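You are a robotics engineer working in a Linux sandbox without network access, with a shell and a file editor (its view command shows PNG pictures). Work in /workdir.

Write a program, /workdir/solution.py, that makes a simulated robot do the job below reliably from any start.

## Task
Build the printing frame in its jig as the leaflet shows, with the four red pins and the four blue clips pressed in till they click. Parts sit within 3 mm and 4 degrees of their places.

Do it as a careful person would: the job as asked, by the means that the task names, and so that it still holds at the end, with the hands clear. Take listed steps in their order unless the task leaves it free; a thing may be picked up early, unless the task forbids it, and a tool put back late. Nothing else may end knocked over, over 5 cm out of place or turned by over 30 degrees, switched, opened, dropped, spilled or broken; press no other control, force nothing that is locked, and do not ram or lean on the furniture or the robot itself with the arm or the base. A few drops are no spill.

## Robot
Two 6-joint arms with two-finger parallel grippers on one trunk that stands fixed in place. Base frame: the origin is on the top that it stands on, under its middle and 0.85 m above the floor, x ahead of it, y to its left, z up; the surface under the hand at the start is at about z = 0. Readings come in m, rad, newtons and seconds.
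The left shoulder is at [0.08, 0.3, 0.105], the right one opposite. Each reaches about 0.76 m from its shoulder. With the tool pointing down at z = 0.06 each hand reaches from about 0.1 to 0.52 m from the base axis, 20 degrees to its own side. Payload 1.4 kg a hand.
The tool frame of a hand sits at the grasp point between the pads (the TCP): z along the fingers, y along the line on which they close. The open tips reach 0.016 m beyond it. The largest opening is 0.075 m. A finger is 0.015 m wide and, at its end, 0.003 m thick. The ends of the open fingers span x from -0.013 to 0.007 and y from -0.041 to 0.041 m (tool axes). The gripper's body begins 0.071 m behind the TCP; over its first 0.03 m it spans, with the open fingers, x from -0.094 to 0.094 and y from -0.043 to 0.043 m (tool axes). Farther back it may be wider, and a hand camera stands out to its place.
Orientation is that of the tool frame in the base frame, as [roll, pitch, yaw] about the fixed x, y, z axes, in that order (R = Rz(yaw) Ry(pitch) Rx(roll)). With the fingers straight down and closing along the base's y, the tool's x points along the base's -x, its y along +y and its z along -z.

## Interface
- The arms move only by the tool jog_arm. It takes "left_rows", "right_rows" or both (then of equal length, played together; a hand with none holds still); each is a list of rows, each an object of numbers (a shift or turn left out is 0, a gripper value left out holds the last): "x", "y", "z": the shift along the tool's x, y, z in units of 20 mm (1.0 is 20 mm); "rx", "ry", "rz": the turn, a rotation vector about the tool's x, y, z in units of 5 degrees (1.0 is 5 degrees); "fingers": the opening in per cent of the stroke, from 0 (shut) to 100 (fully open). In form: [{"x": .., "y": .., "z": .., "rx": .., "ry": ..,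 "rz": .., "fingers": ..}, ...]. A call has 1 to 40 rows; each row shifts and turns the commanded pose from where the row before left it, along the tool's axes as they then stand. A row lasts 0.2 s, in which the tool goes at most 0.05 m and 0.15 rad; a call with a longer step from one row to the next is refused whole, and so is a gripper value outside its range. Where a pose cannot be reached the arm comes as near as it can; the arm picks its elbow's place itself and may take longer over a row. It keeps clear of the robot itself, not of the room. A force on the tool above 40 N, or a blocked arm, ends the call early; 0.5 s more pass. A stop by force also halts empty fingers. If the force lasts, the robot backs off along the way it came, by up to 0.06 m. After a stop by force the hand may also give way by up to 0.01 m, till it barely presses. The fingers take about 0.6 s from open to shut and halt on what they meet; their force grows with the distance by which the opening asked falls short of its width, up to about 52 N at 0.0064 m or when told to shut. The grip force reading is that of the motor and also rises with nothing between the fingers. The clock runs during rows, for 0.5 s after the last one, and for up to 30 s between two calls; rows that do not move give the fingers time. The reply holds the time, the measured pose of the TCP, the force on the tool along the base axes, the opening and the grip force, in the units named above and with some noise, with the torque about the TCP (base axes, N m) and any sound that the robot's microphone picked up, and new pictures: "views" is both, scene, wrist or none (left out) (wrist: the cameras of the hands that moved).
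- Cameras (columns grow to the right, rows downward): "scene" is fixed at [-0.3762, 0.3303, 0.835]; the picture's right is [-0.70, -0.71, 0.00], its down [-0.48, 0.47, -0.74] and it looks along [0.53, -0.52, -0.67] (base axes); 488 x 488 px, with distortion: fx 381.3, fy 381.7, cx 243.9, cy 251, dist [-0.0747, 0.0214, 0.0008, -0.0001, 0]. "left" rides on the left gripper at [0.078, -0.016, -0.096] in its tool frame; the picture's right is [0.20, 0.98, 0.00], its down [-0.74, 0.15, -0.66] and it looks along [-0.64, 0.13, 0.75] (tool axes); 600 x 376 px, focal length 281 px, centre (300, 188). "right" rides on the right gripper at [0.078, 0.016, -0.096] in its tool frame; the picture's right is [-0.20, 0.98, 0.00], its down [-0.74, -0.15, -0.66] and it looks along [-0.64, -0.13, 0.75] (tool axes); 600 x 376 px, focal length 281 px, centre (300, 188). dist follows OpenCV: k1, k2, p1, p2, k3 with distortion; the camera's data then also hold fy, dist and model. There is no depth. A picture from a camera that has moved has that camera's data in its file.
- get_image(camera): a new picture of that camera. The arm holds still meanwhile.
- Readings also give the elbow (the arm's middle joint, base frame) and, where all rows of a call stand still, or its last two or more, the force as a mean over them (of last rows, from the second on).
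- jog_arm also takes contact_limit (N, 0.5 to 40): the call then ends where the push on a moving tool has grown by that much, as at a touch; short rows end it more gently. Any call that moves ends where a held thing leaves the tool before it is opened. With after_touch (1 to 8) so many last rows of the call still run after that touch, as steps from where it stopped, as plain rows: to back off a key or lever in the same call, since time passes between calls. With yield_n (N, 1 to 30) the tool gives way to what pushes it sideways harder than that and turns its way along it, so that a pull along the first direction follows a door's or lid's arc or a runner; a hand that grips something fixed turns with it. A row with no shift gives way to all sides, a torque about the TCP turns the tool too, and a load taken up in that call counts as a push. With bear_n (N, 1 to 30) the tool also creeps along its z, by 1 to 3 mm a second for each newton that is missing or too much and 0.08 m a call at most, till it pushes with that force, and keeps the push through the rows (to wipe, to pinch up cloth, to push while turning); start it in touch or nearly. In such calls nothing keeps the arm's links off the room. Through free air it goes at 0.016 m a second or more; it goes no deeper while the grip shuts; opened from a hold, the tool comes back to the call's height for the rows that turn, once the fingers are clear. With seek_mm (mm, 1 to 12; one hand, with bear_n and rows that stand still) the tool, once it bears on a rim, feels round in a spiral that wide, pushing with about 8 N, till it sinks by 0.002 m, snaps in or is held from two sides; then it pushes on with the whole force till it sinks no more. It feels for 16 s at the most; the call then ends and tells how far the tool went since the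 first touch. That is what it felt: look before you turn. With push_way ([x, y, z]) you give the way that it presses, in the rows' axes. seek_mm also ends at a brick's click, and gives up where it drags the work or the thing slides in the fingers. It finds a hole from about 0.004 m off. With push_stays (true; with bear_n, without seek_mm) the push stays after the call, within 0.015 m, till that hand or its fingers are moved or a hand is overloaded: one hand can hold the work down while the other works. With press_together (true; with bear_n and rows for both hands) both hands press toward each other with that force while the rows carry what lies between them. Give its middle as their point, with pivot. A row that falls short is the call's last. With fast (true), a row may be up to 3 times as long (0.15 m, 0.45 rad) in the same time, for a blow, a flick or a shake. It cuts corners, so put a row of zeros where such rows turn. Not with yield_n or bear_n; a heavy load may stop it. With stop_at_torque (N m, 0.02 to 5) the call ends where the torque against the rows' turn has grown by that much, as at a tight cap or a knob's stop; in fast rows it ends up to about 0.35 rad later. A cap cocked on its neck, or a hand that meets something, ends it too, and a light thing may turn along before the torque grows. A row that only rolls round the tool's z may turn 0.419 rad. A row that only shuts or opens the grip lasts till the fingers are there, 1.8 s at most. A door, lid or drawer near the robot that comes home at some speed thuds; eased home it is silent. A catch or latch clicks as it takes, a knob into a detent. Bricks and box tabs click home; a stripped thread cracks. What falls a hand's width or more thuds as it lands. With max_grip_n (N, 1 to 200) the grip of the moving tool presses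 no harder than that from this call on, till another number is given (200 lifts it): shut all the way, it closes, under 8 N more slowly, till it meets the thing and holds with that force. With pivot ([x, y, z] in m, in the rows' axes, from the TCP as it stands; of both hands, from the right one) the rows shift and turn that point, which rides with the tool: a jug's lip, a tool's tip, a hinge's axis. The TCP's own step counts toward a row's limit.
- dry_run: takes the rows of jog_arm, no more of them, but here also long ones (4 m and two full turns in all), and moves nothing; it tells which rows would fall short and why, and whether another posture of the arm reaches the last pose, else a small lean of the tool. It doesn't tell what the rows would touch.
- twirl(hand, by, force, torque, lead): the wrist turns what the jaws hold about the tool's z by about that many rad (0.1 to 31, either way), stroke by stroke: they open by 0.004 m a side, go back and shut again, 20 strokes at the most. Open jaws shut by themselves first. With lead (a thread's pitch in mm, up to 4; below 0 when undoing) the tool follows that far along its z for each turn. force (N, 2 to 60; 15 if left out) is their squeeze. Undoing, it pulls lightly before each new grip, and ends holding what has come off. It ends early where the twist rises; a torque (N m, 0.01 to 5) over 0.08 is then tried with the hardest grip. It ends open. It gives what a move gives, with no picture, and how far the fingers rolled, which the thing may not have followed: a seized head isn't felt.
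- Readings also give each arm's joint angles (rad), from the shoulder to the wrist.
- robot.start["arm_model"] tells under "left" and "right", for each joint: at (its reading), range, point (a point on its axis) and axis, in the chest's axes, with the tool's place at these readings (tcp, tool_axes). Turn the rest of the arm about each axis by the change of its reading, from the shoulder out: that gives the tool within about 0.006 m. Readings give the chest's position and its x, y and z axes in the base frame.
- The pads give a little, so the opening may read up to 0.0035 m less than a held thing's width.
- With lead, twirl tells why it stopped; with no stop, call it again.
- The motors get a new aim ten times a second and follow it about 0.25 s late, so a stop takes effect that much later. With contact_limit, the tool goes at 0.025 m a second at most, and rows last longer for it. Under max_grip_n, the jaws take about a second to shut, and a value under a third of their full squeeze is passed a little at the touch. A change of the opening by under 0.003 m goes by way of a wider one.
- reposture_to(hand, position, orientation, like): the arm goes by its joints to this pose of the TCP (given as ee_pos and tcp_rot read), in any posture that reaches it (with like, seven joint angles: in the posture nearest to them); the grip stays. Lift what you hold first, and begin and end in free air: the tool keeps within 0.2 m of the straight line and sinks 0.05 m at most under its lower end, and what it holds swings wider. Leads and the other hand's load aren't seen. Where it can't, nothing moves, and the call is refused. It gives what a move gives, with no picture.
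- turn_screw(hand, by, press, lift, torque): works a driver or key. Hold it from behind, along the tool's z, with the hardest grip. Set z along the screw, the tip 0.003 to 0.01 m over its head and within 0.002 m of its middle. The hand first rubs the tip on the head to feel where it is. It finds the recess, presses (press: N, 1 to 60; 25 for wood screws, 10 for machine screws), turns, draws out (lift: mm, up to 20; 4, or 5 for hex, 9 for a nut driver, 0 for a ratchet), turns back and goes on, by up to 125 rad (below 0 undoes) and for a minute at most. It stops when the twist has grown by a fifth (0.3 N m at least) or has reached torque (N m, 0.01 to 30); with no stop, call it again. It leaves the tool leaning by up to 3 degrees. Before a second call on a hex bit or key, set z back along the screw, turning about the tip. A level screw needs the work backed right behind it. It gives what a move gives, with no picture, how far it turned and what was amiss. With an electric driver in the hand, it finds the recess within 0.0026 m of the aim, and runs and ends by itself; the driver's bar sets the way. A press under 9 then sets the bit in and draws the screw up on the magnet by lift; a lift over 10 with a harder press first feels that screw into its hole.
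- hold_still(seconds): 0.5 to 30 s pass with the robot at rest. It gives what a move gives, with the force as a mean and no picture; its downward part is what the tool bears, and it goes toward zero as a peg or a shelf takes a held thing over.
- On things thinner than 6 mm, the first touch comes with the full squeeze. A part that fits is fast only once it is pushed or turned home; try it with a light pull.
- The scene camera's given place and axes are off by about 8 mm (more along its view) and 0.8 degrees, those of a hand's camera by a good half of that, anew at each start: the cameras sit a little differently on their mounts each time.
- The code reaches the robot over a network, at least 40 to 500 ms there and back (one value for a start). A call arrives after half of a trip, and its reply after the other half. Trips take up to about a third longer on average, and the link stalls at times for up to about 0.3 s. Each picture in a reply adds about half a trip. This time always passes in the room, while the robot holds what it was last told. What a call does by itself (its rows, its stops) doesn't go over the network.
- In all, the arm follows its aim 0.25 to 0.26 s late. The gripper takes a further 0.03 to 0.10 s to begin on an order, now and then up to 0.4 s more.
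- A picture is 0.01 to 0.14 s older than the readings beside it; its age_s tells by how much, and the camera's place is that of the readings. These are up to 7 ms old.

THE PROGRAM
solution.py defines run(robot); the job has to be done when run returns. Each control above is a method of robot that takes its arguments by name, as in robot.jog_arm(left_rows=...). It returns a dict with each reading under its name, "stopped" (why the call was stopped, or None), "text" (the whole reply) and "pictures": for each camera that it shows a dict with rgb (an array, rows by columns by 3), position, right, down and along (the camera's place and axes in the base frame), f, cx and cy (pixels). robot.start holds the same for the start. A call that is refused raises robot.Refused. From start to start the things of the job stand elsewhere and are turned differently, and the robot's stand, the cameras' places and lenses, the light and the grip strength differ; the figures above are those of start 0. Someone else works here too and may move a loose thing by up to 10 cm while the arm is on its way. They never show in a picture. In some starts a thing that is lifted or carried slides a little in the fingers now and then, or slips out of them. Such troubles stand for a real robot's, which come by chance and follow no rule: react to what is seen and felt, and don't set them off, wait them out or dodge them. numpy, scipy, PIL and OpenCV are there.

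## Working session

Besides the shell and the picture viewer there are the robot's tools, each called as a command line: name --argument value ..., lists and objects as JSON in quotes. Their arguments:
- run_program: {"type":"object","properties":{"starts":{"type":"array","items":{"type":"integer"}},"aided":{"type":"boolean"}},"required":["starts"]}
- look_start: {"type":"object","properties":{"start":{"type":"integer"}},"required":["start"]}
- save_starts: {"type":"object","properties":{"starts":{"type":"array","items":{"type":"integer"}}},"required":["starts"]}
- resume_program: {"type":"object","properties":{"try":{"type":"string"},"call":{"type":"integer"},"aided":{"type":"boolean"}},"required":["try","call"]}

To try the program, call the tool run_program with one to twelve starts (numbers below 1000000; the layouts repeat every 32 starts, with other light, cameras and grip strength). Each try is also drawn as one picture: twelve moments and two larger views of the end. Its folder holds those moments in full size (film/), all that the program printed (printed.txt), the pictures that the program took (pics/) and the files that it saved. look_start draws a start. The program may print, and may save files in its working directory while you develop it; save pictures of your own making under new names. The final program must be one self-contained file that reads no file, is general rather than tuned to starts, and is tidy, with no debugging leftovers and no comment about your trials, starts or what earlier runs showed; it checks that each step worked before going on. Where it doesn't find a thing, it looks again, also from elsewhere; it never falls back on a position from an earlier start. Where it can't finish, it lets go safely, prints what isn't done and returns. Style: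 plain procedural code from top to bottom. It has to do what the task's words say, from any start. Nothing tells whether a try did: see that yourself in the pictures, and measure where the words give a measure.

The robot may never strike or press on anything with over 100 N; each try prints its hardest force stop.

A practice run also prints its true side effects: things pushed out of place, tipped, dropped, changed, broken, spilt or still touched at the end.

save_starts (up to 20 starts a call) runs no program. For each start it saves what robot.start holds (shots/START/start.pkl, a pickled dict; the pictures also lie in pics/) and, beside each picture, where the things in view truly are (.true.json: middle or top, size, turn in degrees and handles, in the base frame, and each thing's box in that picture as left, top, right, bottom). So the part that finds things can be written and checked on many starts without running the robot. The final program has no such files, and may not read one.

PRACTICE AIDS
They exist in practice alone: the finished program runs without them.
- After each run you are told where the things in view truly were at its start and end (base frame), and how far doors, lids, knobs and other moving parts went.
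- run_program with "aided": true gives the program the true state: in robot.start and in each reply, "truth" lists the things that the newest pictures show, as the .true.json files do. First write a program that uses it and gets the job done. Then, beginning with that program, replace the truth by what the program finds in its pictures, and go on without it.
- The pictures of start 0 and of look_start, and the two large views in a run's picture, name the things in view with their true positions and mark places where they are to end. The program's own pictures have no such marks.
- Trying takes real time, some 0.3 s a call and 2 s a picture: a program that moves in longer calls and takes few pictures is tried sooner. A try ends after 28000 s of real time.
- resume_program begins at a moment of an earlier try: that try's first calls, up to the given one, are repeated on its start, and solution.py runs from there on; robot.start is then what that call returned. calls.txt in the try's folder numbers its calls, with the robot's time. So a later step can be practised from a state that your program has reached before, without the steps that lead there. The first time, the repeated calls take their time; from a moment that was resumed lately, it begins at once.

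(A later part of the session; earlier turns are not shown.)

```bash
cd /workdir && cat src/00_head.py src/10_shapes.py src/20_arms.py src/22_room.py
```

```text
"""Builds the printing frame in its jig: long bars, short bars, pins, mesh panel, clips.

The arms' readings are some degrees off, so each arm first calibrates itself and its camera
on the jig. Parts are found by colour, measured by fitting their edges in the hand cameras,
and measured again in the fingers before they are set down.

Poses are 4 x 4 matrices in the base frame, lengths are in metres unless MM is beside them.
A part's own frame has x along it, y toward its rebate and z up from its underside.
"""
import itertools
from types import SimpleNamespace

import cv2
import numpy as np
from scipy.optimize import linear_sum_assignment
from scipy.spatial import ConvexHull
from scipy.spatial.transform import Rotation

MM = 0.001
DEG = np.pi / 180


class Stuck(Exception):
    """A step failed for good."""


# ---------------------------------------------------------------- poses

def pose(shift=(0, 0, 0), turn=(0, 0, 0)):
    result = np.eye(4)
    result[:3, :3] = cv2.Rodrigues(np.array(turn, float))[0]
    result[:3, 3] = shift
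    return result


def flat_pose(x, y, z, yaw=0.0):
    return pose((x, y, z), (0, 0, yaw))


def inverse(frame):
    result = np.eye(4)
    result[:3, :3] = frame[:3, :3].T
    result[:3, 3] = -frame[:3, 3] @ frame[:3, :3]
    return result


def between(start, end):
    """Shift and turn from one pose to another, in the axes of the first."""
    step = inverse(start) @ end
    return np.r_[step[:3, 3], Rotation.from_matrix(step[:3, :3]).as_rotvec()]


def nudged(frame, step):
    return frame @ pose(step[:3], step[3:6])


def raised(frame, height):
    return pose((0, 0, height)) @ frame


def placed(frame, points):
    return np.asarray(points, float) @ frame[:3, :3].T + frame[:3, 3]


def yaw_of(frame):
    return np.arctan2(frame[1, 0], frame[0, 0])


def tilt_of(frame):
    return np.arccos(np.clip(frame[2, 2], -1, 1))


def length(vector):
    return np.linalg.norm(vector, axis=-1)


# ---------------------------------------------------------------- shapes

def box(x0, x1, y0, y1, z0, z1):
    return np.sort(np.array([(x0, y0, z0), (x1, y1, z1)], float), axis=0) * MM


def box_corners(block):
    return np.array(list(itertools.product(*block.T)))


def lathe(x, y, profile, sides=36):
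    """Points of an upright round body, from (height, radius) pairs."""
    angles = np.arange(sides) * 2 * np.pi / sides
    return np.array([(x + r * np.cos(a), y + r * np.sin(a), z)
                     for z, r in profile for a in angles]) * MM


def walls_of(points):
    """The planes that bound a convex body, as rows (normal, offset)."""
    return np.unique(ConvexHull(points).equations.round(6), axis=0)


def within(points, blocks):
    return np.any([((points > b[0]) & (points < b[1])).all(1) for b in blocks], axis=0)


def face_rims(blocks, pitch):
    """Samples on the rims of the open faces of joined boxes: point, way into the face, normal."""
    axes, samples, hair = np.eye(3), [], 0.1 * MM
    for block, (up, across, along), top, side in itertools.product(
            blocks, itertools.permutations(range(3)), (0, 1), (0, 1)):
        count = max(1, round((block[1, along] - block[0, along]) / pitch))
        points = np.zeros((count, 3))
        points[:, up], points[:, across] = block[top, up], block[side, across]
        points[:, along] = np.linspace(block[0, along], block[1, along], 2 * count + 1)[1::2]
        normal, inward = axes[up] * (2 * top - 1), axes[across] * (1 - 2 * side)
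        covered = within(points + hair * (normal + inward), blocks)
        goes_on = within(points - hair * (normal + inward), blocks)
        walled = within(points + hair * (normal - inward), blocks)
        samples += [(p, inward, normal) for p in points[~covered & (walled | ~goes_on)]]
    return samples


def hole_rim(x, y, z, radius, up, count=20):
    ways = lathe(0, 0, [(0, 1)], count) / MM
    return [((np.array([x, y, z]) + radius * way) * MM, way, np.array([0, 0, up])) for way in ways]


def make_shape(key, blocks=(), rims=(), dots=(), rounds=(), bodies=()):
    """key weighs red, green and blue so that the part's faces outshine what is round them.
    dots are the rims of small spots of another colour, rounds are bodies that are known by their outline."""
    bodies = [box_corners(b) for b in blocks] + list(bodies)
    corners, rims = np.vstack(bodies), np.array([*rims, *dots]).reshape(-1, 3, 3)
    return SimpleNamespace(key=key, rims=rims, is_dot=np.arange(len(rims))[::-1] < len(dots), rounds=rounds,
                           bodies=bodies, solids=[walls_of(body) for body in bodies], corners=corners,
                           skin=np.vstack([corners, rims[::5, 0]]), middle=(corners.min(0) + corners.max(0)) / 2,
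                           size=length(np.ptp(corners, axis=0)) / 2)


PLATE, STOP_TOP, BAR_HEIGHT, LAP, REBATE_FLOOR, PEG_TOP = 16, 25, 24, 12, 20, 32
PEGS = [(x, 3.4) for x in (-68, -32, 32, 68)]
PIN_SHAFT = [(0, 2.1), (4, 3.9), (22, 3.9)]
PIN_HEAD = [(22, 8.2), (23, 8.9), (32, 8.9), (33, 8.2)]
SIGNS = list(itertools.product((1, -1), repeat=2))


def jig_shape():
    stops, rims = [], []
    for sx, sy in SIGNS:
        for (x0, x1, y0, y1), ramp_side in (((133.5, 141, 71.5, 111), (sx, 0, 0)),
                                            ((90, 131, 103.5, 111), (0, sy, 0)),
                                            ((65.5, 94, 58.5, 66.5), (0, -sy, 0))):
            stops.append(box(sx * x0, sx * x1, sy * y0, sy * y1, PLATE, STOP_TOP))
            rims += [r for r in face_rims(stops[-1:], 3 * MM)
                     if r[2][2] > 0 and r[1] @ ramp_side < 0.5]
    return make_shape((1, 1, 1), stops + [box(-145, 145, -115, 115, 0, PLATE)], rims)


def slab_shape(key, long, wide, high, pitch=8):
    blocks = [box(-long / 2, long / 2, -wide / 2, wide / 2, 0, high)]
    return make_shape(key, blocks, face_rims(blocks, pitch * MM))


def long_bar_shape():
    blocks = [box(-130, 130, -15, 15, 0, LAP), box(-99.4, 99.4, -15, 15, LAP, REBATE_FLOOR),
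              box(-99.4, 99.4, -15, 9, REBATE_FLOOR, BAR_HEIGHT)]
    rims = face_rims(blocks, 3 * MM)
    for x in (-115, 115):
        rims += hole_rim(x, 0, LAP, 4.5, 1) + hole_rim(x, 0, 0, 4.5, -1)
    return make_shape((1, 0, -1), blocks, rims, [rim for x, y in PEGS for rim in hole_rim(x, y, PEG_TOP, 2, 1, 12)],
                      bodies=[lathe(x, y, [(BAR_HEIGHT, 2.8), (PEG_TOP, 1.6)], 6) for x, y in PEGS])


def short_bar_shape():
    blocks = [box(-69.4, 69.4, -15, 15, 0, REBATE_FLOOR), box(-69.4, 69.4, -15, 9, REBATE_FLOOR, BAR_HEIGHT),
              box(69.4, 100, -15, 15, LAP, BAR_HEIGHT), box(-69.4, -100, -15, 15, LAP, BAR_HEIGHT)]
    rims = face_rims(blocks, 3 * MM)
    for x in (-85, 85):
        rims += hole_rim(x, 0, BAR_HEIGHT, 4.5, 1) + hole_rim(x, 0, LAP, 4.5, -1)
    return make_shape((1, 0, -1), blocks, rims)


def mesh_shape():
    rim = [box(-98, 98, 61 * s, 75 * s, 0, 4) for s in (1, -1)]
    rim += [box(91 * s, 105 * s, -68, 68, 0, 4) for s in (1, -1)]
    rim += [box(91 * s, 105 * s, -29.5, 29.5, 4, 15) for s in (1, -1)]
    return make_shape((0, 0, 1), rim + [box(-91, 91, -61, 61, 0.5, 1)], face_rims(rim, 4 * MM))


def clip_shape():
    blocks = [box(-30, 30, -11, 11, 0, 10)]
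    rims = face_rims(blocks, 2 * MM)
    for x in (-18, 18):
        rims += hole_rim(x, 0, 10, 3.5, 1) + hole_rim(x, 0, 0, 3.5, -1)
    return make_shape((-1, 0, 1), blocks, rims)


def pin_shape():
    return make_shape((1, -1, 0), rounds=[lathe(0, 0, PIN_SHAFT), lathe(0, 0, PIN_HEAD)],
                      bodies=[lathe(0, 0, PIN_SHAFT, 12), lathe(0, 0, PIN_HEAD, 18)])


SHAPES = {"jig": jig_shape(), "plate": slab_shape((2, -1, -1), 290, 230, PLATE),
          "long bar": long_bar_shape(), "short bar": short_bar_shape(), "mesh": mesh_shape(),
          "clip": clip_shape(), "pin": pin_shape(), "pin rack": slab_shape((1, 0, -1), 200, 30, 24, 4)}
BOARD = 8 * MM

# Colours as hue, the hue's leeway, least and most saturation, and the chroma that counts in full.
BROWN, WOOD, GREEN = (10, 22, 0.13, 0.6, 8), (36, 11, 0.3, 0.8, 30), (125, 55, 0.05, 0.3, 4)
BLUE, RED, YELLOW = (223, 13, 0.35, 1.1, 140), (0, 13, 0.45, 1.1, 130), (50, 9, 0.5, 1.1, 60)


def kind_facts(count, colour, patch, levels, leaning, entry=0):
    """How many there are, the patch that they show from above and how high over the ground,
    how far they may lean about x and y, and how high over its seat a part first meets the frame."""
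    return SimpleNamespace(count=count, colour=colour, patch=np.array(patch) * MM, levels=np.array(levels) * MM,
                           doubt=np.r_[6 * MM, 6 * MM, 5 * MM, leaning, 0.1], entry=entry * MM)


KINDS = {"long bar": kind_facts(2, WOOD, (260, 30), [20], (0.15, 0.03), entry=9),
         "short bar": kind_facts(2, WOOD, (200, 30), [22], (0.15, 0.03), entry=12),
         "pin": kind_facts(4, RED, (18, 18), [29, 9], (0.2, 0.2), entry=22),
         "mesh": kind_facts(1, YELLOW, (182, 122), [4], (0.03, 0.03), entry=4),
         "clip": kind_facts(4, BLUE, (60, 22), [9], (0.2, 0.12), entry=8),
         "pin rack": kind_facts(1, WOOD, (200, 30), [24], (0.002, 0.002))}


def new_part(kind, frame):
    """seat is the place in the frame that the part has been put in, if any."""
    return SimpleNamespace(kind=kind, shape=SHAPES[kind], pose=frame, seat=None, failures=0)


def middle(part):
    return placed(part.pose, part.shape.middle)
# ---------------------------------------------------------------- the arms' geometry

JOINT_RANGE = np.array([(-2.5, -1.5, 0.42, -1.535, 0.3, -2.059), (2.5, 2.0, 3.0, 1.535, 2.84, 2.059)])
JOINT_AXES = np.array([(0, 0, 1), (0, 1, 0), (0, 1, 0), (0, 1, 0), (-1, 0, 0), (0, 0, 1)])
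FOOT, SHOULDER, UPPER_ARM, FOREARM = (0.06, 0.3), (0.02, 0, 0.105), 0.264, (-0.06, 0, 0.245)
WRIST, TCP, HAND_WEIGHT_AT = 0.074, (0.044, 0, 0.1663), (-0.035, 0, -0.09)


def links(arm, joints):
    """The frame of each joint and, last, of the tool, in an arm without errors."""
    shifts = [(FOOT[0], FOOT[1] * arm.side, 0), SHOULDER, (0, 0, UPPER_ARM), FOREARM, (0, 0, WRIST), (0, 0, 0)]
    turns = JOINT_AXES * (joints - (0, 0, 0, 0, np.pi / 2, 0))[:, None]
    return np.array(list(itertools.accumulate([*map(pose, shifts, turns), pose(TCP)], np.matmul)))


def jacobian(frames, point):
    axes = np.einsum("jab,jb->ja", frames[:6, :3, :3], JOINT_AXES)
    return np.vstack([np.cross(axes, point - frames[:6, :3, 3]).T, axes.T])


def plain_joints(arm, tool):
    """Joint angles of an arm without errors for one or many tool poses; nan out of reach."""
    wrist = tool[..., :3, 3] - tool[..., :3, :3] @ TCP - (FOOT[0], FOOT[1] * arm.side, 0)
    swing = np.arctan2(wrist[..., 1], wrist[..., 0])
    cos, sin = np.cos(swing)[..., None], np.sin(swing)[..., None]
    outward, sideways = cos * tool[..., 0, :3] + sin * tool[..., 1, :3], cos * tool[..., 1, :3] - sin * tool[..., 0, :3]
    pitch = np.arctan2(outward[..., 2], tool[..., 2, 2]) % (2 * np.pi)
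    out = length(wrist[..., :2]) - SHOULDER[0] - WRIST * np.sin(pitch)
    up = wrist[..., 2] - SHOULDER[2] - WRIST * np.cos(pitch)
    forearm = length(FOREARM)
    with np.errstate(invalid="ignore"):
        bend = np.arccos((out ** 2 + up ** 2 - UPPER_ARM ** 2 - forearm ** 2) / (2 * UPPER_ARM * forearm))
    shoulder = np.arctan2(out, up) - np.arctan2(forearm * np.sin(bend), UPPER_ARM + forearm * np.cos(bend))
    elbow = bend - np.arctan2(FOREARM[0], FOREARM[2])
    return np.stack([swing, shoulder, elbow, pitch - shoulder - elbow,
                     np.arccos(np.clip(-sideways[..., 2], -1, 1)),
                     np.arctan2(sideways[..., 0], sideways[..., 1])], axis=-1)


# What the readings miss, as usual value and spread: the foot's pose, the joints' zeros, their sag
# per metre of the hand's lever, their play, and the camera's pose on its mount.
AT_FOOT, ZERO, SAG, PLAY, MOUNT = (slice(k, k + 6) for k in range(0, 30, 6))
USUAL_ERRORS = np.array([(0, 0, 0, 0, -13, 0), (0, 0, 0, 0, 0, 0), (0, 22, 0, 120, 75, 4),
                         (-2.7, -1.2, 0, -1.3, -2.8, -1.8), (0, 0, 0, 0, 0, 0)]).ravel() * 1e-3
ERROR_SPREAD = np.array([(3, 3, 3, 5, 6, 1), (12, 10, 10, 45, 45, 45), (0.1, 6, 12, 25, 20, 5),
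                         (0.4, 0.4, 0.4, 0.4, 0.4, 0.4), (3, 3, 7, 5, 5, 5)]).ravel() * 1e-3


def levers(arm, angles):
    """The lever of the hand's weight about each joint."""
    frames = links(arm, angles)
    return -jacobian(frames, placed(frames[-1], HAND_WEIGHT_AT))[2]


def joint_errors(arm, errors, readings, way):
    """What the readings lack of the true angles; way tells how each joint last turned."""
    return errors[ZERO] + errors[SAG] * levers(arm, readings + errors[ZERO]) + errors[PLAY] * way


def foot_error(arm, errors):
    foot = pose((FOOT[0], FOOT[1] * arm.side, 0))
    return nudged(foot, errors[AT_FOOT]) @ inverse(foot)


def true_tool(arm, errors, readings, way):
    return foot_error(arm, errors) @ links(arm, readings + joint_errors(arm, errors, readings, way))[-1]


def tool_of(arm):
    return true_tool(arm, arm.errors, arm.readings, arm.way)


def angles_of(arm):
    return arm.readings + joint_errors(arm, arm.errors, arm.readings, arm.way)


def angles_for(arm, tool):
    return plain_joints(arm, inverse(foot_error(arm, arm.errors)) @ tool)


def tool_at(arm, angles):
    return foot_error(arm, arm.errors) @ links(arm, angles)[-1]


def joint_room(arm, angles):
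    """How far the tightest joint is from the end of its range; below zero out of reach."""
    readings = angles - arm.errors[ZERO]
    room = np.minimum(readings - JOINT_RANGE[0], JOINT_RANGE[1] - readings).min(-1)
    return np.nan_to_num(room, nan=-1.0)


# ---------------------------------------------------------------- the hand's shape

STROKE, TIP = 75 * MM, 15 * MM
FINGER = [(15, -3, 7.7, 2.5), (-13, -22, 8.2, 6.5), (-50, -46, 8.5, 25), (-64, -50, 9, 25)]
HAND_BODY = [box(-94, 12, -45, 45, -170, -64), box(12, 94, -35, 35, -125, -78)]


def finger_parts(gap):
    """Corners of the fingers' convex pieces in the tool frame, from FINGER's cuts (z, x, x, thickness)."""
    cuts = [np.array([(x, y, z) for x in (near, far) for y in (0, thick)]) * MM + (0, gap / 2, 0)
            for z, far, near, thick in FINGER]
    return [np.vstack(pair) * (1, side, 1) for pair in zip(cuts, cuts[1:]) for side in (1, -1)]


def finger_skin():
    """Points on the shut fingers, and the side toward which each opens."""
    points = []
    for z in np.r_[15:-13:-4, -13:-65:-10]:
        far, near, thick = (np.interp(-z, -np.array(FINGER)[:, 0], column) for column in np.array(FINGER).T[1:])
        points += [(x, y, z) for x in np.linspace(far, near, 4) for y in (0, thick)]
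    return np.vstack([points, np.multiply(points, (1, -1, 1))]) * MM, np.repeat([1, -1], len(points))


def body_skin(margin=6 * MM):
    points = []
    for low, high in HAND_BODY:
        grid = np.array(list(itertools.product(*map(np.linspace, low - margin, high + margin, (8, 7, 3)))))
        points.append(grid[~within(grid, [(low, high)]) & (grid[:, 2] > low[2]) | (grid[:, 2] > high[2])])
    return np.vstack(points)


(FINGER_SKIN, FINGER_SIDE), BODY_SKIN = finger_skin(), body_skin()


def hand_skin(gaps):
    """Points on the hand in the tool frame, for one or many openings."""
    sides = np.r_[FINGER_SIDE, np.zeros(len(BODY_SKIN))][:, None] * (0, 0.5, 0)
    return np.vstack([FINGER_SKIN, BODY_SKIN]) + np.multiply.outer(gaps, sides)


def lowest(frames, points):
    """Height of the lowest of these points, for one or many poses of their frame."""
    return (frames[..., 2, :3] @ points.T).min(-1) + frames[..., 2, 3]
# ---------------------------------------------------------------- maps of heights

WORK_AREA = np.array([(-0.04, -0.92), (0.76, 0.56)])
MAP_X, MAP_Y = np.meshgrid(*(np.arange(low, high - MM / 2, MM) for low, high in WORK_AREA.T), indexing="ij")


def cells(points):
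    index = np.rint((points[..., :2] - WORK_AREA[0]) / MM).astype(int)
    return tuple(np.clip(index[..., k], 0, MAP_X.shape[k] - 1) for k in (0, 1))


def widened(heights, millimetres):
    return cv2.dilate(heights, cv2.getStructuringElement(cv2.MORPH_ELLIPSE, (2 * millimetres + 1,) * 2))


def walls_round(jig_place):
    """Heights of the robot's trunk and feet, and of the leaflet and ink that stand behind the jig."""
    robot = (np.hypot(MAP_X, MAP_Y) < 0.05) | (np.hypot(MAP_X - FOOT[0], np.abs(MAP_Y) - FOOT[1]) < 0.07)
    behind = np.clip(4 * (MAP_X - jig_place[0] - 0.24), 0, 0.3) * (MAP_Y > jig_place[1] - 0.12)
    heights = np.maximum(0.6 * robot, behind)
    return np.float32(np.where(heights > 0, heights, -3 * MM))


def relief(parts):
    heights = np.full(MAP_X.shape, -1, np.float32)
    for body in sorted((placed(part.pose, b) for part in parts for b in part.shape.bodies), key=lambda b: b[:, 2].max()):
        outline = cv2.convexHull(np.int32((body[:, 1::-1] - WORK_AREA[0, ::-1]) / MM * 16))
        cv2.fillConvexPoly(heights, outline, float(body[:, 2].max()), shift=4)
    return heights


def clash(heights, frames, points):
    """How deep the deepest point lies under the map, for one or many poses of the points' frame."""
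    world = points @ np.swapaxes(frames[..., :3, :3], -1, -2) + frames[..., None, :3, 3]
    return (heights[cells(world)] - world[..., 2]).max(-1)
```

```bash
cd /workdir && cat src/25_motion.py src/30_edges.py
```

```text
# ---------------------------------------------------------------- moving

FRICTION = np.array([6, -3, 1, 17, 17, 15]) * 1e-3
FRICTION_PER_LEVER = np.array([0, 80, 65, 0, 0, 0]) * 1e-3
STIFFNESS = np.array([80, 80, 80, 10, 10, 10])
SMALLEST_TURN = np.array([0.8, 0.8, 0.8, 1.5, 1.5, 2.5]) * 1e-3
CLEAR_HEIGHT, CARRY_HEIGHT = 80 * MM, 66 * MM


def tool_reading(arm, reply):
    turn = Rotation.from_euler("xyz", reply[arm.name + "_tcp_rot"])
    return pose(reply[arm.name + "_ee_pos"], turn.as_rotvec())


def camera_reading(picture):
    turn = Rotation.from_matrix(np.column_stack([picture[k] for k in ("right", "down", "along")]))
    return pose(picture["position"], turn.as_rotvec())


def take_readings(arm, reply):
    arm.reply = reply
    arm.readings = plain_joints(arm, tool_reading(arm, reply))
    arm.gap = reply[arm.name + "_finger_gap"]
    arm.picture = (reply.get("pictures") or {}).get(arm.name)


def new_arm(robot, name):
    """aim is the joints' command, bias what it needs beyond their friction, load what the hand holds."""
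    arm = SimpleNamespace(robot=robot, name=name, side=1 if name == "left" else -1, errors=USUAL_ERRORS.copy(),
                          way=np.zeros(6), bias=np.zeros(6), friction=FRICTION, aim_known=False,
                          load=None, grip=None, parked=False, walls=None)
    take_readings(arm, robot.start)
    arm.aim = arm.readings.copy()
    arm.mount = inverse(tool_reading(arm, robot.start)) @ camera_reading(robot.start["pictures"][name])
    return arm


def lead(arm, angles):
    """How far the aim has to be ahead of the joints for them to go on turning."""
    return arm.way * (arm.friction + FRICTION_PER_LEVER * levers(arm, angles))


def send(arm, aims, opening=None, picture=False, rest=1, **options):
    """Plays joint aims as rows, one row each unless the step is too long. True if they ran to the end."""
    rows, frame, arm.parked = [], links(arm, arm.aim)[-1], False
    for begin, end in zip([arm.aim, *aims], aims):
        step = between(frame, links(arm, end)[-1])
        for aim in np.linspace(begin, end, int(max(length(step[:3]) / 0.04, length(step[3:]) / 0.125)) + 2)[1:]:
            step, frame = between(frame, links(arm, aim)[-1]), links(arm, aim)[-1]
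            rows.append(dict(zip(("x", "y", "z", "rx", "ry", "rz"), np.r_[step[:3] / 0.02, step[3:] / (5 * DEG)].tolist())))
    rows += [{"x": 0} for _ in range(rest)]
    if opening is not None:
        rows[0]["fingers"] = float(np.clip(100 * opening / STROKE, 0, 100))
    for first in range(0, len(rows), 40):
        views = "wrist" if picture and first + 40 >= len(rows) else "none"
        take_readings(arm, arm.robot.jog_arm(**{arm.name + "_rows": rows[first:first + 40]}, views=views, **options))
        if arm.reply["stopped"]:
            arm.aim, arm.aim_known = arm.readings + lead(arm, arm.readings), False
            return False
    arm.aim = aims[-1] if len(aims) else arm.aim
    return True


def drive(arm, path, free=True, **options):
    """Takes the joints through these true angles, each aimed ahead by its friction.

    After a free move, one that should touch nothing, what is left of the lag goes into the bias.
    """
    aims, here, old_way, old_readings = [arm.aim], angles_of(arm), arm.way, arm.readings
    for angles in path:
        turning = np.abs(angles - here) > SMALLEST_TURN
        arm.way = np.where(turning, np.sign(angles - here), arm.way)
        readings = angles - joint_errors(arm, arm.errors, angles - arm.errors[ZERO], arm.way)
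        aim = np.clip(readings + arm.bias + lead(arm, angles), JOINT_RANGE[0], JOINT_RANGE[1])
        aims.append(np.where(turning, aim, aims[-1]))
        here = np.where(turning, angles, here)
    done = send(arm, aims[1:], **options)
    if done and free:
        lag = arm.aim - arm.readings - lead(arm, arm.readings)
        if arm.aim_known:
            arm.friction = arm.friction + 0.08 * (arm.way - old_way) * np.clip(lag - arm.bias, -0.01, 0.01)
        else:
            slid = np.abs(arm.readings - old_readings) > 0.03
            arm.aim, lag, arm.aim_known = arm.aim - lag * slid, lag * ~slid, slid[1:4].all()
        arm.bias = np.clip(lag, -0.025, 0.025)
    return done


def eased(count):
    return (1 - np.cos(np.linspace(0, np.pi, count + 1)[1:])) / 2


def line(arm, begin, end, pace=12 * MM):
    """True angles along the straight line between two tool poses, as far as it can be reached."""
    step = between(begin, end)
    way = max(length(step[:3]), 0.2 * length(step[3:]))
    if way < 0.1 * MM:
        return []
    path = angles_for(arm, np.array([nudged(begin, step * share) for share in eased(int(way / pace) + 2)]))
    return list(itertools.takewhile(lambda angles: np.isfinite(angles).all(), path))


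def miss(arm, tool):
    """How far the worst point of the load, or else of the fingertips, is from where this tool pose would have it."""
    points = placed(arm.grip, arm.load.shape.corners) if arm.load else box_corners(box(-15, 15, -15, 15, 0, 15))
    return length(placed(tool, points) - placed(tool_of(arm), points)).max()


def settle(arm, tool, within=0.6 * MM, tries=4):
    for _ in range(tries):
        if miss(arm, tool) < within:
            break
        must(arm, drive(arm, line(arm, tool_of(arm), tool)))
    return miss(arm, tool) < within


def bulk(arm):
    """Points on the hand and on what it holds, in the tool frame."""
    points = hand_skin(arm.gap)
    return np.vstack([points, placed(arm.grip, arm.load.shape.skin)]) if arm.load else points


def lifted_clear(arm, angles, points, height):
    """These angles, or the like with the tool raised until none of the points is under that height."""
    for _ in range(30):
        tool = tool_at(arm, angles)
        lack = height - lowest(tool, points)
        if lack < 0.5 * MM:
            break
        higher = angles_for(arm, raised(tool, min(lack, 10 * MM)))
        angles = higher if joint_room(arm, higher) > 0.02 else angles - (0, 0.02, 0, 0, 0, 0)
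    return angles


def crossing(arm, begin, end, points, height):
    """A way between two postures above that height, bowed in or out as far as the walls ask."""
    shares = eased(int(np.abs((end - begin) * (2, 2, 2, 1, 1, 1)).max() / (0.07 if arm.load else 0.1)) + 2)[:, None]
    walls, tried = widened(arm.walls, 12), []
    for bow in (0, -0.2, 0.2, -0.4, 0.4, -0.7):
        path = begin + (end - begin) * shares + bow * np.sin(np.pi * shares) * (0, 1, -1.35, 0.35, 0, 0)
        path = [lifted_clear(arm, angles, points, height) for angles in path]
        depth = clash(walls, np.array([tool_at(arm, angles) for angles in path]), points)
        tried.append((np.clip(depth, 0, 0.03).sum() + 0.05 * abs(bow), path))
        if depth.max() < 0:
            break
    return min(tried, key=lambda t: t[0])[1]


def must(arm, done):
    if not done:
        raise Stuck(f"the {arm.name} arm was stopped: {arm.reply['stopped']}")


def travel(arm, tool, **options):
    """Up, across and down to a tool pose."""
    points, goal = bulk(arm), angles_for(arm, tool)
    if joint_room(arm, goal) < 0:
        raise Stuck(f"the {arm.name} arm cannot reach")
    height = CARRY_HEIGHT if arm.load else CLEAR_HEIGHT
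    begin, end = (lifted_clear(arm, angles, points, height) for angles in (angles_of(arm), goal))
    path = line(arm, tool_of(arm), tool_at(arm, begin), 20 * MM) + crossing(arm, begin, end, points, height)
    must(arm, drive(arm, path + line(arm, tool_at(arm, end), tool), **options))


def park(arm):
    if not arm.parked:
        travel(arm, tool_at(arm, np.array([1.0 * arm.side, -0.45, 1.7, 1.3, np.pi / 2, 0])))
        arm.parked = True


def make_way(job, arm):
    for other in job.arms:
        if other is not arm:
            park(other)
# ---------------------------------------------------------------- fitting shapes to pictures

def project(view, points):
    """Pixel (as an array index) and depth of points in the base frame."""
    local = (points - view.camera[:3, 3]) @ view.camera[:3, :3]
    depth = np.maximum(local[..., 2], 1e-3)
    return local[..., :2] / depth[..., None] * view.focal + view.centre, depth


def in_picture(view, pixels, border):
    size = np.array(view.rgb.shape[1::-1])
    return ((pixels > border) & (pixels < size - 1 - border)).all(-1)


def sample(image, pixels):
    grid = pixels.astype(np.float32)
    return cv2.remap(image, grid[..., 0], grid[..., 1], cv2.INTER_LINEAR, borderMode=cv2.BORDER_REPLICATE)


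def smoothed(view):
    if "smooth" not in view.keyed:
        view.keyed["smooth"] = cv2.GaussianBlur(view.rgb, (0, 0), 0.6)
    return view.keyed["smooth"]


def hidden(eye, points, frame, solids, grow):
    """Which points lie behind one of the convex solids, each grown by so much."""
    back = inverse(frame)
    eye, rays = placed(back, eye), placed(back, points) - placed(back, eye)
    result = np.zeros(len(points), bool)
    for walls in solids:
        slope = rays @ walls[:, :3].T + 1e-12
        reach = (grow - walls[:, 3] - walls[:, :3] @ eye) / slope
        enter = np.where(slope < 0, reach, 0).max(1)
        result |= enter < np.where(slope > 0, reach, 1).min(1)
    return result


def round_outline(view, frame, body):
    """Points on a round body's outline, with the outline's direction, in the body's frame."""
    pixels, _ = project(view, placed(frame, body))
    ring = cv2.convexHull(pixels.astype(np.float32), returnPoints=False)[:, 0]
    loop = np.r_[ring, ring[0]]
    way = np.r_[0, np.cumsum(length(np.diff(pixels[loop], axis=0)))]
    marks = np.linspace(0, way[-1], int(np.clip(way[-1] / 3, 10, 60)), endpoint=False)
    points, ahead, behind = (np.column_stack([np.interp(marks + lead, way, c, period=way[-1]) for c in body[loop].T])
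                             for lead in (0, 0.7, -0.7))
    return points, ahead - behind, body.mean(0) - points


def visible_edges(view, shape, frame, others):
    """Edge samples that the view should show: points in the part's frame, normals in the picture,
    the change of colour that is expected along these, and whether they run across the part.

    On the outline that change is toward the part's own colour; within it, upper faces are the brighter ones.
    """
    eye = view.camera[:3, 3]
    points, inward, normals = shape.rims.transpose(1, 0, 2)
    sight, along = placed(inverse(frame), eye) - points, np.cross(normals, inward)
    facing = ((normals * sight).sum(1) > 0.12 * length(sight)) & ~(shape.is_dot & (length(sight) > 0.2))
    groups = [[values[facing] for values in (points, along, inward, normals @ frame[2, :3] > 0.6,
                                             shape.is_dot, shape.is_dot | (np.abs(along[:, 0]) < 0.999))]]
    for number, body in enumerate(shape.rounds):
        points, along, inward = round_outline(view, frame, body)
        groups.append([points, along, inward, *(np.full(len(points), flag) for flag in (False, False, number > 0))])
    points, along, inward, upward, is_dot, across = (np.concatenate(values) for values in zip(*groups))
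    world = placed(frame, points)
    pixels, depth = project(view, world)
    along, inward = (project(view, placed(frame, points + w / (length(w)[:, None] + 1e-12) * 1e-4))[0] - pixels
                     for w in (along, inward))
    normals = along[:, ::-1] * (1, -1) / (length(along)[:, None] + 1e-12)
    normals *= np.sign((normals * inward).sum(1))[:, None]
    seen = in_picture(view, pixels, 3) & (depth > 0.03)
    seen[seen] = ~hidden(eye, world[seen], frame, shape.solids, -0.1 * MM)
    seen[seen] = ~hidden(eye, world[seen], view.tool, view.hand, 1.2 * MM)
    near = [other for other in others if length(middle(other) - frame[:3, 3]) < other.shape.size + shape.size + 0.05]
    for other in near:
        seen[seen] = ~hidden(eye, world[seen], other.pose, other.shape.solids, -0.1 * MM)
    beyond = placed(view.camera, np.c_[(pixels - normals - view.centre) / view.focal, np.ones(len(points))])[seen]
    inner = np.zeros(len(points), bool)
    for other_pose, solids in [(frame, shape.solids)] + [(o.pose, o.shape.solids) for o in near if o.shape.key == shape.key]:
        inner[seen] |= hidden(eye, beyond, other_pose, solids, 0)
    used = seen & (~inner | upward)
    keys = np.where((inner & ~is_dot)[used, None], (1, 1, 1), shape.key)
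    return points[used], normals[used], keys / length(keys)[:, None], across[used]


def find_edges(view, pixels, normals, keys, reach):
    """How far along each normal the nearest strong change of the expected kind lies, in pixels,
    its trust (0 to 1), and how much of it is a rise in brightness (-1 to 1)."""
    steps = np.arange(-np.ceil(reach) - 1.5, np.ceil(reach) + 1.6, 0.5)
    line = pixels[:, None] + normals[:, None] * steps[:, None]
    side = normals[:, None, ::-1] * (1, -1)
    profile = sum(sample(smoothed(view), line + s * side) for s in (-1.2, 0, 1.2)) / 3
    change, steps = (profile[:, 4:] - profile[:, :-4]) / 2, steps[2:-2]
    rise, wanted = length(change), np.einsum("nsc,nc->ns", change, keys)
    shade = np.sqrt(np.clip(160 / (profile[:, 2:-2].max(2) + 1), 1, 3))
    worth = np.minimum(rise, 5 * wanted) * shade
    peak = (rise[:, 1:-1] >= rise[:, :-2]) & (rise[:, 1:-1] > rise[:, 2:])
    score = np.where(peak, np.sqrt(np.clip(worth[:, 1:-1], 0, 40)), 0) * np.exp(-(steps[1:-1] / reach) ** 2)
    rows, best = np.arange(len(rise)), score.argmax(1) + 1
    before, top, after = (rise[rows, best + k] for k in (-1, 0, 1))
    fine = np.clip((after - before) / np.maximum(2 * top - before - after, 1e-3) / 2, -0.5, 0.5)
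    trust = np.clip((worth[rows, best] - 3) / 7, 0, 1) * (score.max(1) > 0)
    return steps[best] + 0.5 * fine, trust, change[rows, best].mean(1) * 3 ** 0.5 / (top + 1e-3)


def edge_terms(view, frame, edges, shift, reach):
    """Misfit of each edge sample, its trust, and its slopes: for a step of the part, glare, a shift of the picture."""
    points, normals, keys, _ = edges
    pixels, depth = project(view, placed(frame, points))
    misfit, trust, brighter = find_edges(view, pixels + shift, normals, keys, reach)
    lean = -(normals * (pixels - view.centre)).sum(1)
    pull = np.c_[normals * view.focal, lean] / depth[:, None] @ view.camera[:3, :3].T @ frame[:3, :3]
    return misfit + normals @ shift, trust, np.c_[pull, np.cross(points, pull), -brighter], normals


def fit(shape, views, guess, doubt, reach=8, others=()):
    """Fits a shape's edges to the views. doubt is the spread round the guess, in the shape's axes or as columns.

    The result has the pose, its information matrix, the number of edge samples that were found
    where they belong (hits) and their share of those that should show, along and across (quality). Several views may
    each be a little shifted, as the camera's pose is not known exactly.
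    """
    frame, step = guess, np.zeros(7 + 2 * len(views))
    prior = np.diag(1 / np.r_[np.ones(6), 0.3, np.full(2 * len(views), 0.4 if len(views) > 1 else 0.001)] ** 2)
    prior[:6, :6] = np.linalg.inv(doubt @ doubt.T if doubt.ndim == 2 else np.diag(doubt ** 2))
    for turn, width in enumerate(np.r_[np.geomspace(max(reach, 2), 2, 5), 2, 2]):
        if turn % 2 == 0:
            edges = [visible_edges(view, shape, frame, others) for view in views]
        terms = []
        for k, view in enumerate(views):
            if len(edges[k][0]):
                misfit, trust, slope, normals = edge_terms(view, frame, edges[k], step[7 + 2 * k:9 + 2 * k], width)
                terms.append((misfit, trust, np.c_[slope, np.kron(np.eye(len(views))[k], normals)]))
        if not terms:
            return SimpleNamespace(pose=guess, information=np.zeros((6, 6)), hits=0, quality=0.0)
        misfit, trust, slope = (np.concatenate(t) for t in zip(*terms))
        step[:6] = 0
        pull = prior[:, :6] @ between(frame, guess)
        for scale in width * np.array([0.8, 0.5, 0.3, 0.25]):
            weight = trust / (1 + ((misfit - slope @ step) / scale) ** 2) ** 2 / (0.5 * width) ** 2
            information = slope.T @ (slope * weight[:, None])
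            step = np.linalg.solve(information + prior, slope.T @ (weight * misfit) + pull)
        frame = nudged(frame, step)
    hit, across = trust * (np.abs(misfit - slope @ step) < 0.9), np.concatenate([e[3] for e in edges])
    quality = np.sqrt(np.prod([(hit[group].sum() + 3 * hit.mean()) / (group.sum() + 3) for group in (across, ~across)]))
    shared = information[:6, 6:] @ np.linalg.solve((information + prior)[6:, 6:], information[6:, :6])
    return SimpleNamespace(pose=frame, information=information[:6, :6] - shared, hits=hit.sum(), quality=quality)
```

```bash
cd /workdir && cat src/32_search.py src/35_looking.py src/40_survey.py
```

```text
# ---------------------------------------------------------------- searching by colour

CELL = 2.5 * MM
GOOD_FIT = 0.6


def likeness(view, colour):
    """How well each pixel has a colour, from 0 to 1."""
    if colour not in view.keyed:
        hue, leeway, palest, deepest, strength = colour
        hsv = cv2.cvtColor(cv2.GaussianBlur(view.rgb.astype(np.float32), (0, 0), 0.8), cv2.COLOR_RGB2HSV)
        off, saturation = np.abs((hsv[..., 0] - hue + 180) % 360 - 180), hsv[..., 1]
        view.keyed[colour] = np.clip(np.min([2 - 1.5 * off / leeway, 0.5 + (saturation - palest) / 0.1,
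                                             0.5 + (deepest - saturation) / 0.1,
                                             saturation * hsv[..., 2] / strength], 0), 0, 1)
    return view.keyed[colour]


def unblocked(view):
    """1 where the picture is not taken up by the hand."""
    if "unblocked" not in view.keyed:
        height, width = view.rgb.shape[:2]
        pixels = np.stack(np.meshgrid(np.arange(2, width, 5), np.arange(2, height, 5)), -1)
        rays = np.c_[(pixels.reshape(-1, 2) - view.centre) / view.focal, np.ones(pixels.size // 2)]
        blocked = hidden(view.camera[:3, 3], placed(view.camera, rays), view.tool, view.hand, 1.5 * MM)
        view.keyed["unblocked"] = cv2.resize(np.float32(~blocked).reshape(pixels.shape[:2]), (width, height))
    return view.keyed["unblocked"]


def from_above(views, colour, level, area):
    """A map of the area at this height: toward 1 where the views show the colour, -1 where not, 0 if unseen."""
    xs, ys = (np.arange(low, high, CELL) for low, high in area.T)
    points = np.stack(np.meshgrid(xs, ys, [level], indexing="ij"), -1)[:, :, 0]
    total, weights = np.zeros(points.shape[:2]), np.full(points.shape[:2], 0.02)
    for view in views:
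        pixels, depth = project(view, points)
        steepness = (view.camera[2, 3] - level) / length(points - view.camera[:3, 3])
        weight = sample(unblocked(view), pixels) * in_picture(view, pixels, 1) * (depth > 0.03) * steepness ** 4
        total += weight * (2 * sample(likeness(view, colour), pixels) - 1)
        weights += weight
    return np.float32(total / weights)


def patches_like(ground, area, size, fringe, count):
    """The places (score, x, y, yaw) where the map best shows a rectangle of this size with a bare fringe."""
    half = int((length(size) / 2 + fringe) / CELL) + 1
    offsets = np.stack(np.meshgrid(*[np.arange(-half, half + 1) * CELL] * 2, indexing="ij"), -1)
    yaws = np.linspace(0, np.pi, int(np.clip(3 * (size[0] - size[1]) / CELL / 2, 1, 48)), endpoint=False)
    scores = []
    for yaw in yaws:
        outside = (np.abs(offsets @ flat_pose(0, 0, 0, yaw)[:2, :2]) - np.array(size) / 2).max(-1)
        inner, outer = outside < 0, (outside > CELL) & (outside < CELL + fringe)
        kernel = np.float32(inner / inner.sum() - outer / outer.sum()) / 2
        scores.append(cv2.filter2D(ground, -1, kernel, borderType=cv2.BORDER_CONSTANT))
    best, turn = np.max(scores, 0), np.argmax(scores, 0)
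    found = []
    for _ in range(count):
        row, column = np.unravel_index(best.argmax(), best.shape)
        found.append((best[row, column], *(area[0] + CELL * np.array([row, column])), yaws[turn[row, column]]))
        cv2.circle(best, (int(column), int(row)), int(max(0.6 * size[1], 0.25 * size[0]) / CELL), -1, -1)
    return found


def best_views(views, part, count):
    """The views that show most of a part, and largest."""
    points = placed(part.pose, 0.8 * part.shape.corners + 0.2 * part.shape.corners.mean(0))
    worth = []
    for view in views:
        pixels, depth = project(view, points)
        shown = sample(unblocked(view), pixels[None])[0] * in_picture(view, pixels, 3) * (depth > 0.03)
        steepness = view.camera[2, 3] / length(points - view.camera[:3, 3])
        worth.append((shown * steepness / length(points - view.camera[:3, 3])).mean())
    return [views[k] for k in np.argsort(worth)[::-1][:count] if worth[k] > max(0.3, 0.35 * max(worth))]


def ways_to_lie(kind, x, y, yaw, ground):
    """Poses in which a part may lie round this point of the map, the likely ones first."""
    turns = {"long bar": [(0, 0), (0, np.pi)], "short bar": [(0, 0), (0, np.pi)],
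             "clip": [(0, 0), (25 * DEG, 0), (-25 * DEG, 0)],
             "pin": [(0, 0), (np.pi, 0)] + [(85 * DEG, k * np.pi / 4) for k in range(8)]}.get(kind, [(0, 0)])
    shape, poses = SHAPES[kind], []
    for roll, spin in turns:
        frame = flat_pose(0, 0, 0, yaw + spin) @ pose(turn=(roll, 0, 0))
        frame[:2, 3] = np.array([x, y]) - placed(frame, (0, 0, 27 * MM) if kind == "pin" else shape.middle)[:2]
        poses.append(raised(frame, ground - lowest(frame, shape.corners)))
    return poses


def overlap(one, other):
    """Whether two parts would take up the same room."""
    points = placed(inverse(other.pose) @ one.pose, 0.7 * one.shape.corners + 0.3 * one.shape.middle)
    points = np.vstack([points, (points + points[::-1]) / 2, (points + points.mean(0)) / 2])
    return any((points @ walls[:, :3].T + walls[:, 3]).max(1).min() < -2 * MM for walls in other.shape.solids)


def is_good(seen):
    return seen.quality > GOOD_FIT and seen.hits > 15


def tidied(kind, frame):
    """A pin has no turn about its axis to speak of: its x is taken level, and its head up if it nearly is."""
    if kind != "pin":
        return frame
    axis, head = frame[:3, 2], placed(frame, (0, 0, 27 * MM))
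    lean = pose(turn=(tilt_of(frame), 0, 0)) if tilt_of(frame) > 4 * DEG else np.eye(4)
    return pose(head, (0, 0, np.arctan2(axis[0], -axis[1]) * (tilt_of(frame) > 4 * DEG))) @ lean @ pose((0, 0, -27 * MM))


def best_fit(kind, views, guesses, doubt, reach, others, enough=0.85):
    """The best fit from several guesses. A bar is also tried shifted along itself."""
    fits = []
    for guess in guesses:
        fits.append(fit(SHAPES[kind], views, guess, doubt, reach, others))
        if fits[-1].quality > enough:
            return fits[-1]
    if "bar" in kind:
        likely = [seen.pose for seen in sorted(fits, key=lambda seen: -seen.hits)[:2] if seen.hits > 40]
        for shift, frame in itertools.product((9, -9, 20, -20, 33, -33), likely):
            fits.append(fit(SHAPES[kind], views, frame @ pose((shift * MM, 0, 0)), doubt, reach, others))
            if fits[-1].quality > enough:
                break
    return max(fits, key=lambda seen: seen.quality)


def find_parts(job, views, kind, grounds):
    """New parts of a kind that the views show lying at about these heights, the surest first."""
    facts, others, spots, found = KINDS[kind], [job.jig, *job.parts], [], []
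    support = widened(np.maximum(job.ground, relief(others)), 4)
    for ground, level in itertools.product(grounds, facts.levels):
        colours = from_above(views, facts.colour, ground + level, WORK_AREA)
        spots += [(*spot, ground) for spot in patches_like(colours, WORK_AREA, facts.patch, 6 * MM, 2 * facts.count + 4)]
    for score, x, y, yaw, ground in sorted(spots, reverse=True):
        alike = [part for part in others + [part for quality, part in found if quality > 0.8] if part.kind == kind]
        if score < 0.2 or job.arms[0].walls[cells(np.array([x, y]))] > 0.04 or any(
                length(middle(part)[:2] - (x, y)) < 15 * MM for part in alike):
            continue
        guesses = ways_to_lie(kind, x, y, yaw, ground)
        if clash(support, guesses[0], SHAPES[kind].skin) > -10 * MM:
            seen = best_fit(kind, best_views(views, new_part(kind, guesses[0]), 4), guesses, facts.doubt, 9, others)
            if is_good(seen) and clash(support, seen.pose, SHAPES[kind].skin) > -8 * MM:
                found.append((seen.quality, new_part(kind, tidied(kind, seen.pose))))
    kept = []
    for _, part in sorted(found, key=lambda f: -f[0]):
        if not any(overlap(part, other) for other in kept + others):
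            kept.append(part)
    return kept


def board_heights(views):
    """A map of the ground, which is raised where the green boards lie."""
    green = cv2.morphologyEx(np.uint8(from_above(views, GREEN, BOARD, WORK_AREA) > 0.2), cv2.MORPH_OPEN, np.ones((3, 3)))
    green = cv2.morphologyEx(green, cv2.MORPH_CLOSE, np.ones((19, 19)))
    return cv2.resize(np.float32(green * BOARD), MAP_X.shape[::-1], interpolation=cv2.INTER_NEAREST)
# ---------------------------------------------------------------- looking

def camera_on(arm, errors):
    return nudged(arm.mount, errors[MOUNT])


def aim_view(arm, view):
    """Gives a view the poses that follow from the arm's calibration as it now stands."""
    view.tool = true_tool(arm, arm.errors, view.readings, view.way)
    view.camera = view.tool @ camera_on(arm, arm.errors)
    return view


def look(arm):
    """The picture that came with the last move, or else a new one."""
    if arm.picture is None:
        send(arm, [], picture=True)
    picture, arm.picture = arm.picture, None
    hand = [walls_of(points) for points in finger_parts(arm.gap) + [box_corners(HAND_BODY[0])]]
    view = aim_view(arm, SimpleNamespace(
        rgb=picture["rgb"], focal=picture["f"], centre=np.array([picture["cx"], picture["cy"]]) - 0.5, keyed={},
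        readings=arm.readings, way=arm.way, hand=hand))
    grey = np.median(view.rgb[cv2.erode(1 - unblocked(view), np.ones((41, 41))) > 0.9] + 3.0, axis=0)
    view.rgb = np.float32(view.rgb * np.clip(grey.mean() / grey, 0.85, 1.15))
    return view


def viewpoints(arm, target, distances, above_centre=0.3):
    """Reachable tool poses that show the target above the fingers, their angles and the sight's slant."""
    slants = [(0, 0)] + [(slant * DEG, side) for slant in (15, 30, 45, 58) for side in np.arange(12) * np.pi / 6]
    grid = np.array([(*s, spin, d) for s in slants for spin in np.arange(18) * np.pi / 9 for d in distances])
    slant, side, spin, distance = grid.T
    sight = Rotation.from_euler("ZYZ", np.c_[side, np.pi - slant, spin])
    cameras = np.tile(np.eye(4), (len(grid), 1, 1))
    cameras[:, :3, :3] = (sight * Rotation.from_rotvec((-above_centre, 0, 0))).as_matrix()
    cameras[:, :3, 3] = target - sight.apply((0, 0, 1)) * distance[:, None]
    tools = cameras @ inverse(camera_on(arm, arm.errors))
    angles = angles_for(arm, tools)
    good = (joint_room(arm, angles) > 0.06) & (np.abs(angles[:, 4] - np.pi / 2) < 0.8) & (tools[:, 2, 2] < -0.4)
    good[good] = clash(np.maximum(widened(arm.walls, 25), CLEAR_HEIGHT), tools[good], bulk(arm)) < 0
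    return tools[good], angles[good], slant[good]


def sight_worth(cameras, points):
    """How well each camera pose shows each point past the shut fingers: 1 from straight above and near."""
    rays = points - cameras[..., None, :3, 3]
    across, down, depth = np.moveaxis(rays @ cameras[..., :3, :3], -1, 0)
    across, down = np.abs(across) / np.maximum(depth, 0.01), down / np.maximum(depth, 0.01)
    shown = (across < 1) & (np.abs(down) < 0.6) & (across > 0.62 * down + 0.17)
    return shown * (rays[..., 2] / length(rays)) ** 2 * np.minimum(1, 0.3 / length(rays)) ** 2


def look_at(arm, target, distance, avoid=()):
    """Looks at a point from as steeply above as the arm can, and from elsewhere than the views to avoid."""
    tools, angles, slant = viewpoints(arm, target, distance * np.array([0.75, 1, 1.2, 1.5, 2]))
    if not len(tools):
        raise Stuck(f"the {arm.name} arm has no place to look from")
    eyes = (tools @ camera_on(arm, arm.errors))[:, :3, 3]
    cost = slant + 2 * np.abs(np.log(length(eyes - target) / distance)) + 0.1 * length(angles - angles_of(arm))
    for view in avoid:
        cost += 1.5 * np.exp(-(length(eyes - view.camera[:3, 3]) / (0.4 * distance)) ** 2)
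    travel(arm, tools[cost.argmin()], opening=0 if arm.load is None else None, picture=True)
    return look(arm)


# ---------------------------------------------------------------- calibration on the jig

def camera_slopes(arm, view):
    """How the view's camera moves, in its own axes, for one spread of each error."""
    def camera(errors):
        return true_tool(arm, errors, view.readings, view.way) @ camera_on(arm, errors)
    here = camera(arm.errors)
    return np.array([between(here, camera(arm.errors + step)) for step in np.diag(ERROR_SPREAD) * 0.01]).T / 0.01


def carried_over(frame):
    """Turns a small step in the axes of a pose's parent into the same step in the pose's axes."""
    back = frame[:3, :3].T
    return np.block([[back, back @ np.cross(frame[:3, 3], np.eye(3))], [np.zeros((3, 3)), back]])


def adjust(arm, sightings, jig, jig_doubt):
    """Fits the arm's errors, and the jig's place on the table, to all the arm's sightings of the jig."""
    noise = np.diag(np.array([0.3, 0.3, 0.3, 1.2, 1.2, 1.2]) ** 2) * 1e-6
    for _ in range(3):
        information = np.eye(33)
        pull = np.r_[(USUAL_ERRORS - arm.errors) / ERROR_SPREAD, 0, 0, 0]
        for view, seen, certainty in sightings:
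            expected = inverse(aim_view(arm, view).camera) @ jig.pose
            carry = carried_over(expected)
            slope = np.c_[-carry @ camera_slopes(arm, view), np.eye(6)[:, [0, 1, 5]] * jig_doubt]
            weight = np.linalg.inv(np.linalg.inv(certainty / 4 + np.eye(6)) + carry @ noise @ carry.T)
            misfit = between(expected, seen)
            if len(sightings) > 3:
                weight /= 1 + misfit @ weight @ misfit / 40
            information += slope.T @ weight @ slope
            pull += slope.T @ weight @ misfit
        step = np.linalg.solve(information, pull)
        arm.errors = arm.errors + step[:30] * ERROR_SPREAD
        jig.pose = nudged(jig.pose, np.eye(6)[:, [0, 1, 5]] @ (step[30:] * jig_doubt))


def plate_guesses(views, count):
    area = np.array([(0.02, -0.65), (0.62, 0.35)])
    found = patches_like(from_above(views, BROWN, PLATE * MM, area), area, (0.29, 0.23), 12 * MM, count)
    return [flat_pose(x, y, 0, yaw) for score, x, y, yaw in found if score > 0.2]


def sight_jig(view, guess):
    """The jig's pose in a view of an arm that may still be far off, or None."""
    doubt, best = np.array([0.015, 0.015, 0.015, 0.06, 0.06, 0.08]), None
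    starts = [guess] + [nudged(g, (0, 0, 0, 0, 0, np.pi * (g[:3, 0] @ guess[:3, 0] < 0))) for g in plate_guesses([view], 1)]
    for start, reach in itertools.product(starts, (0, 12, 30)):
        rough = fit(SHAPES["plate"], [view], start, doubt, reach).pose if reach else start
        seen = fit(SHAPES["jig"], [view], rough, doubt, 8)
        if best is None or seen.hits > best.hits:
            best = seen
        if best.quality > 0.8:
            break
    return best if best.quality > 0.6 and best.hits > 90 else None


def find_jig(job, arm):
    views = []
    for x, y in 2 * [(0.3, -0.17), (0.3, -0.3), (0.3, -0.05)]:
        views.append(look_at(arm, np.array([x, y, 0]), 0.33, views))
        for guess in plate_guesses(views, 2):
            seen = sight_jig(views[-1], guess)
            if seen:
                job.jig = new_part("jig", flat_pose(*seen.pose[:2, 3], 0, yaw_of(seen.pose)))
                return
    raise Stuck("the jig was not found")


def calibrate(job, arm, jig_doubt):
    """Looks at the jig from postures that differ as much as can be, and fits the arm's errors to what it sees."""
    sightings, postures = [], [angles_of(arm)]
    stops = np.array([body.mean(0) for body in SHAPES["jig"].bodies[:-1]])
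    for _ in range(16):
        tools, angles, slant = viewpoints(arm, job.jig.pose[:3, 3], (0.24, 0.28, 0.32, 0.37), 0.25)
        shown = (sight_worth(tools @ camera_on(arm, arm.errors), placed(job.jig.pose, stops)) > 0).sum(1)
        fresh = np.min([length((angles - posture) * (1, 1, 1, 2, 2, 0.7)) for posture in postures], 0)
        best = np.argmax(fresh - 0.4 * np.clip(9 - shown, 0, None) - 3 * np.clip(slant - 46 * DEG, 0, None))
        postures.append(angles[best])
        travel(arm, tools[best], opening=0, picture=True)
        view = look(arm)
        seen = sight_jig(view, job.jig.pose)
        if seen:
            sightings.append((view, inverse(view.camera) @ seen.pose, seen.information))
            adjust(arm, sightings, job.jig, jig_doubt)
        if len(sightings) == 8:
            return [aim_view(arm, view) for view, _, _ in sightings]
    raise Stuck(f"the {arm.name} arm could not be calibrated on the jig")
# ---------------------------------------------------------------- finding the parts

SPOTS = np.array([(x, y, 0.02) for x in np.arange(0.04, 0.7, 0.03) for y in np.arange(-0.82, 0.4, 0.03)
                  if 0.1 < np.hypot(x - FOOT[0], abs(y) - FOOT[1]) < 0.66])
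NEARNESS = np.exp(-(length(SPOTS[:, None] - SPOTS) / 0.06) ** 2) / 12


def stock(job, kind):
    return [part for part in job.parts if part.kind == kind]


def lacking(job, kind):
    return KINDS[kind].count - len(stock(job, kind))


def look_over(job, wants, arm=None):
    """Takes the picture that shows most of the spots that are still wanted, and lowers their wants."""
    focus = (NEARNESS @ wants).argmax()
    arm = arm or job.arms[int(SPOTS[focus, 1] > 0)]
    foot = np.array([FOOT[0], FOOT[1] * arm.side, 0])
    target = foot + (SPOTS[focus] - foot) * max(1, 0.22 / length(SPOTS[focus] - foot))
    tools, angles, _ = viewpoints(arm, target, (0.22, 0.28, 0.34, 0.42))
    worth = sight_worth(tools @ camera_on(arm, arm.errors), SPOTS)
    best = np.argmax(worth @ wants * (1 - 0.04 * length(angles - angles_of(arm))))
    wants *= 1 - np.maximum(0.8 * worth[best], 3 * NEARNESS[focus])
    make_way(job, arm)
    travel(arm, tools[best], opening=0, picture=True)
    return look(arm)


def open_spots(job):
    return 1.0 * (job.arms[0].walls[cells(SPOTS)] < 0)


def survey(job):
    """Calibrates each arm, has it look over its side of the table, and notes the parts and the boards."""
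    right, left = job.arms
    park(left)
    find_jig(job, right)
    right.walls = left.walls = walls_round(job.jig.pose[:2, 3])
    views = []
    for arm in job.arms:
        make_way(job, arm)
        views += calibrate(job, arm, np.array([0.05, 0.05, 0.2]) * (arm is right))
        wants = open_spots(job) * ((SPOTS[:, 1] > 0) == (arm is left))
        wants *= np.prod([1 - 0.6 * sight_worth(view.camera, SPOTS) for view in views], 0)
        while (NEARNESS @ wants).max() > 0.2:
            views.append(look_over(job, wants, arm))
    job.ground = board_heights(views)
    for kind in KINDS:
        job.parts += find_parts(job, views, kind, [4 * MM])[:lacking(job, kind)]


def search(job, kind):
    """Looks for the missing parts of a kind: first where one was last known, then all over the table."""
    wants = open_spots(job) * (1 + 8 * np.exp(-(length(SPOTS[:, :2] - job.last_loss) / 0.14) ** 2))
    views = []
    while lacking(job, kind) > 0 and (NEARNESS @ wants).max() > 0.08:
        views.append(look_over(job, wants))
        near = sorted(views, key=lambda view: length(view.camera[:2, 3] - views[-1].camera[:2, 3]))[:4]
        job.parts += find_parts(job, near, kind, np.array([4, 18, 38]) * MM)[:lacking(job, kind)]
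    if all(part.seat for part in stock(job, kind)):
        raise Stuck(f"no loose {kind} was found")
```

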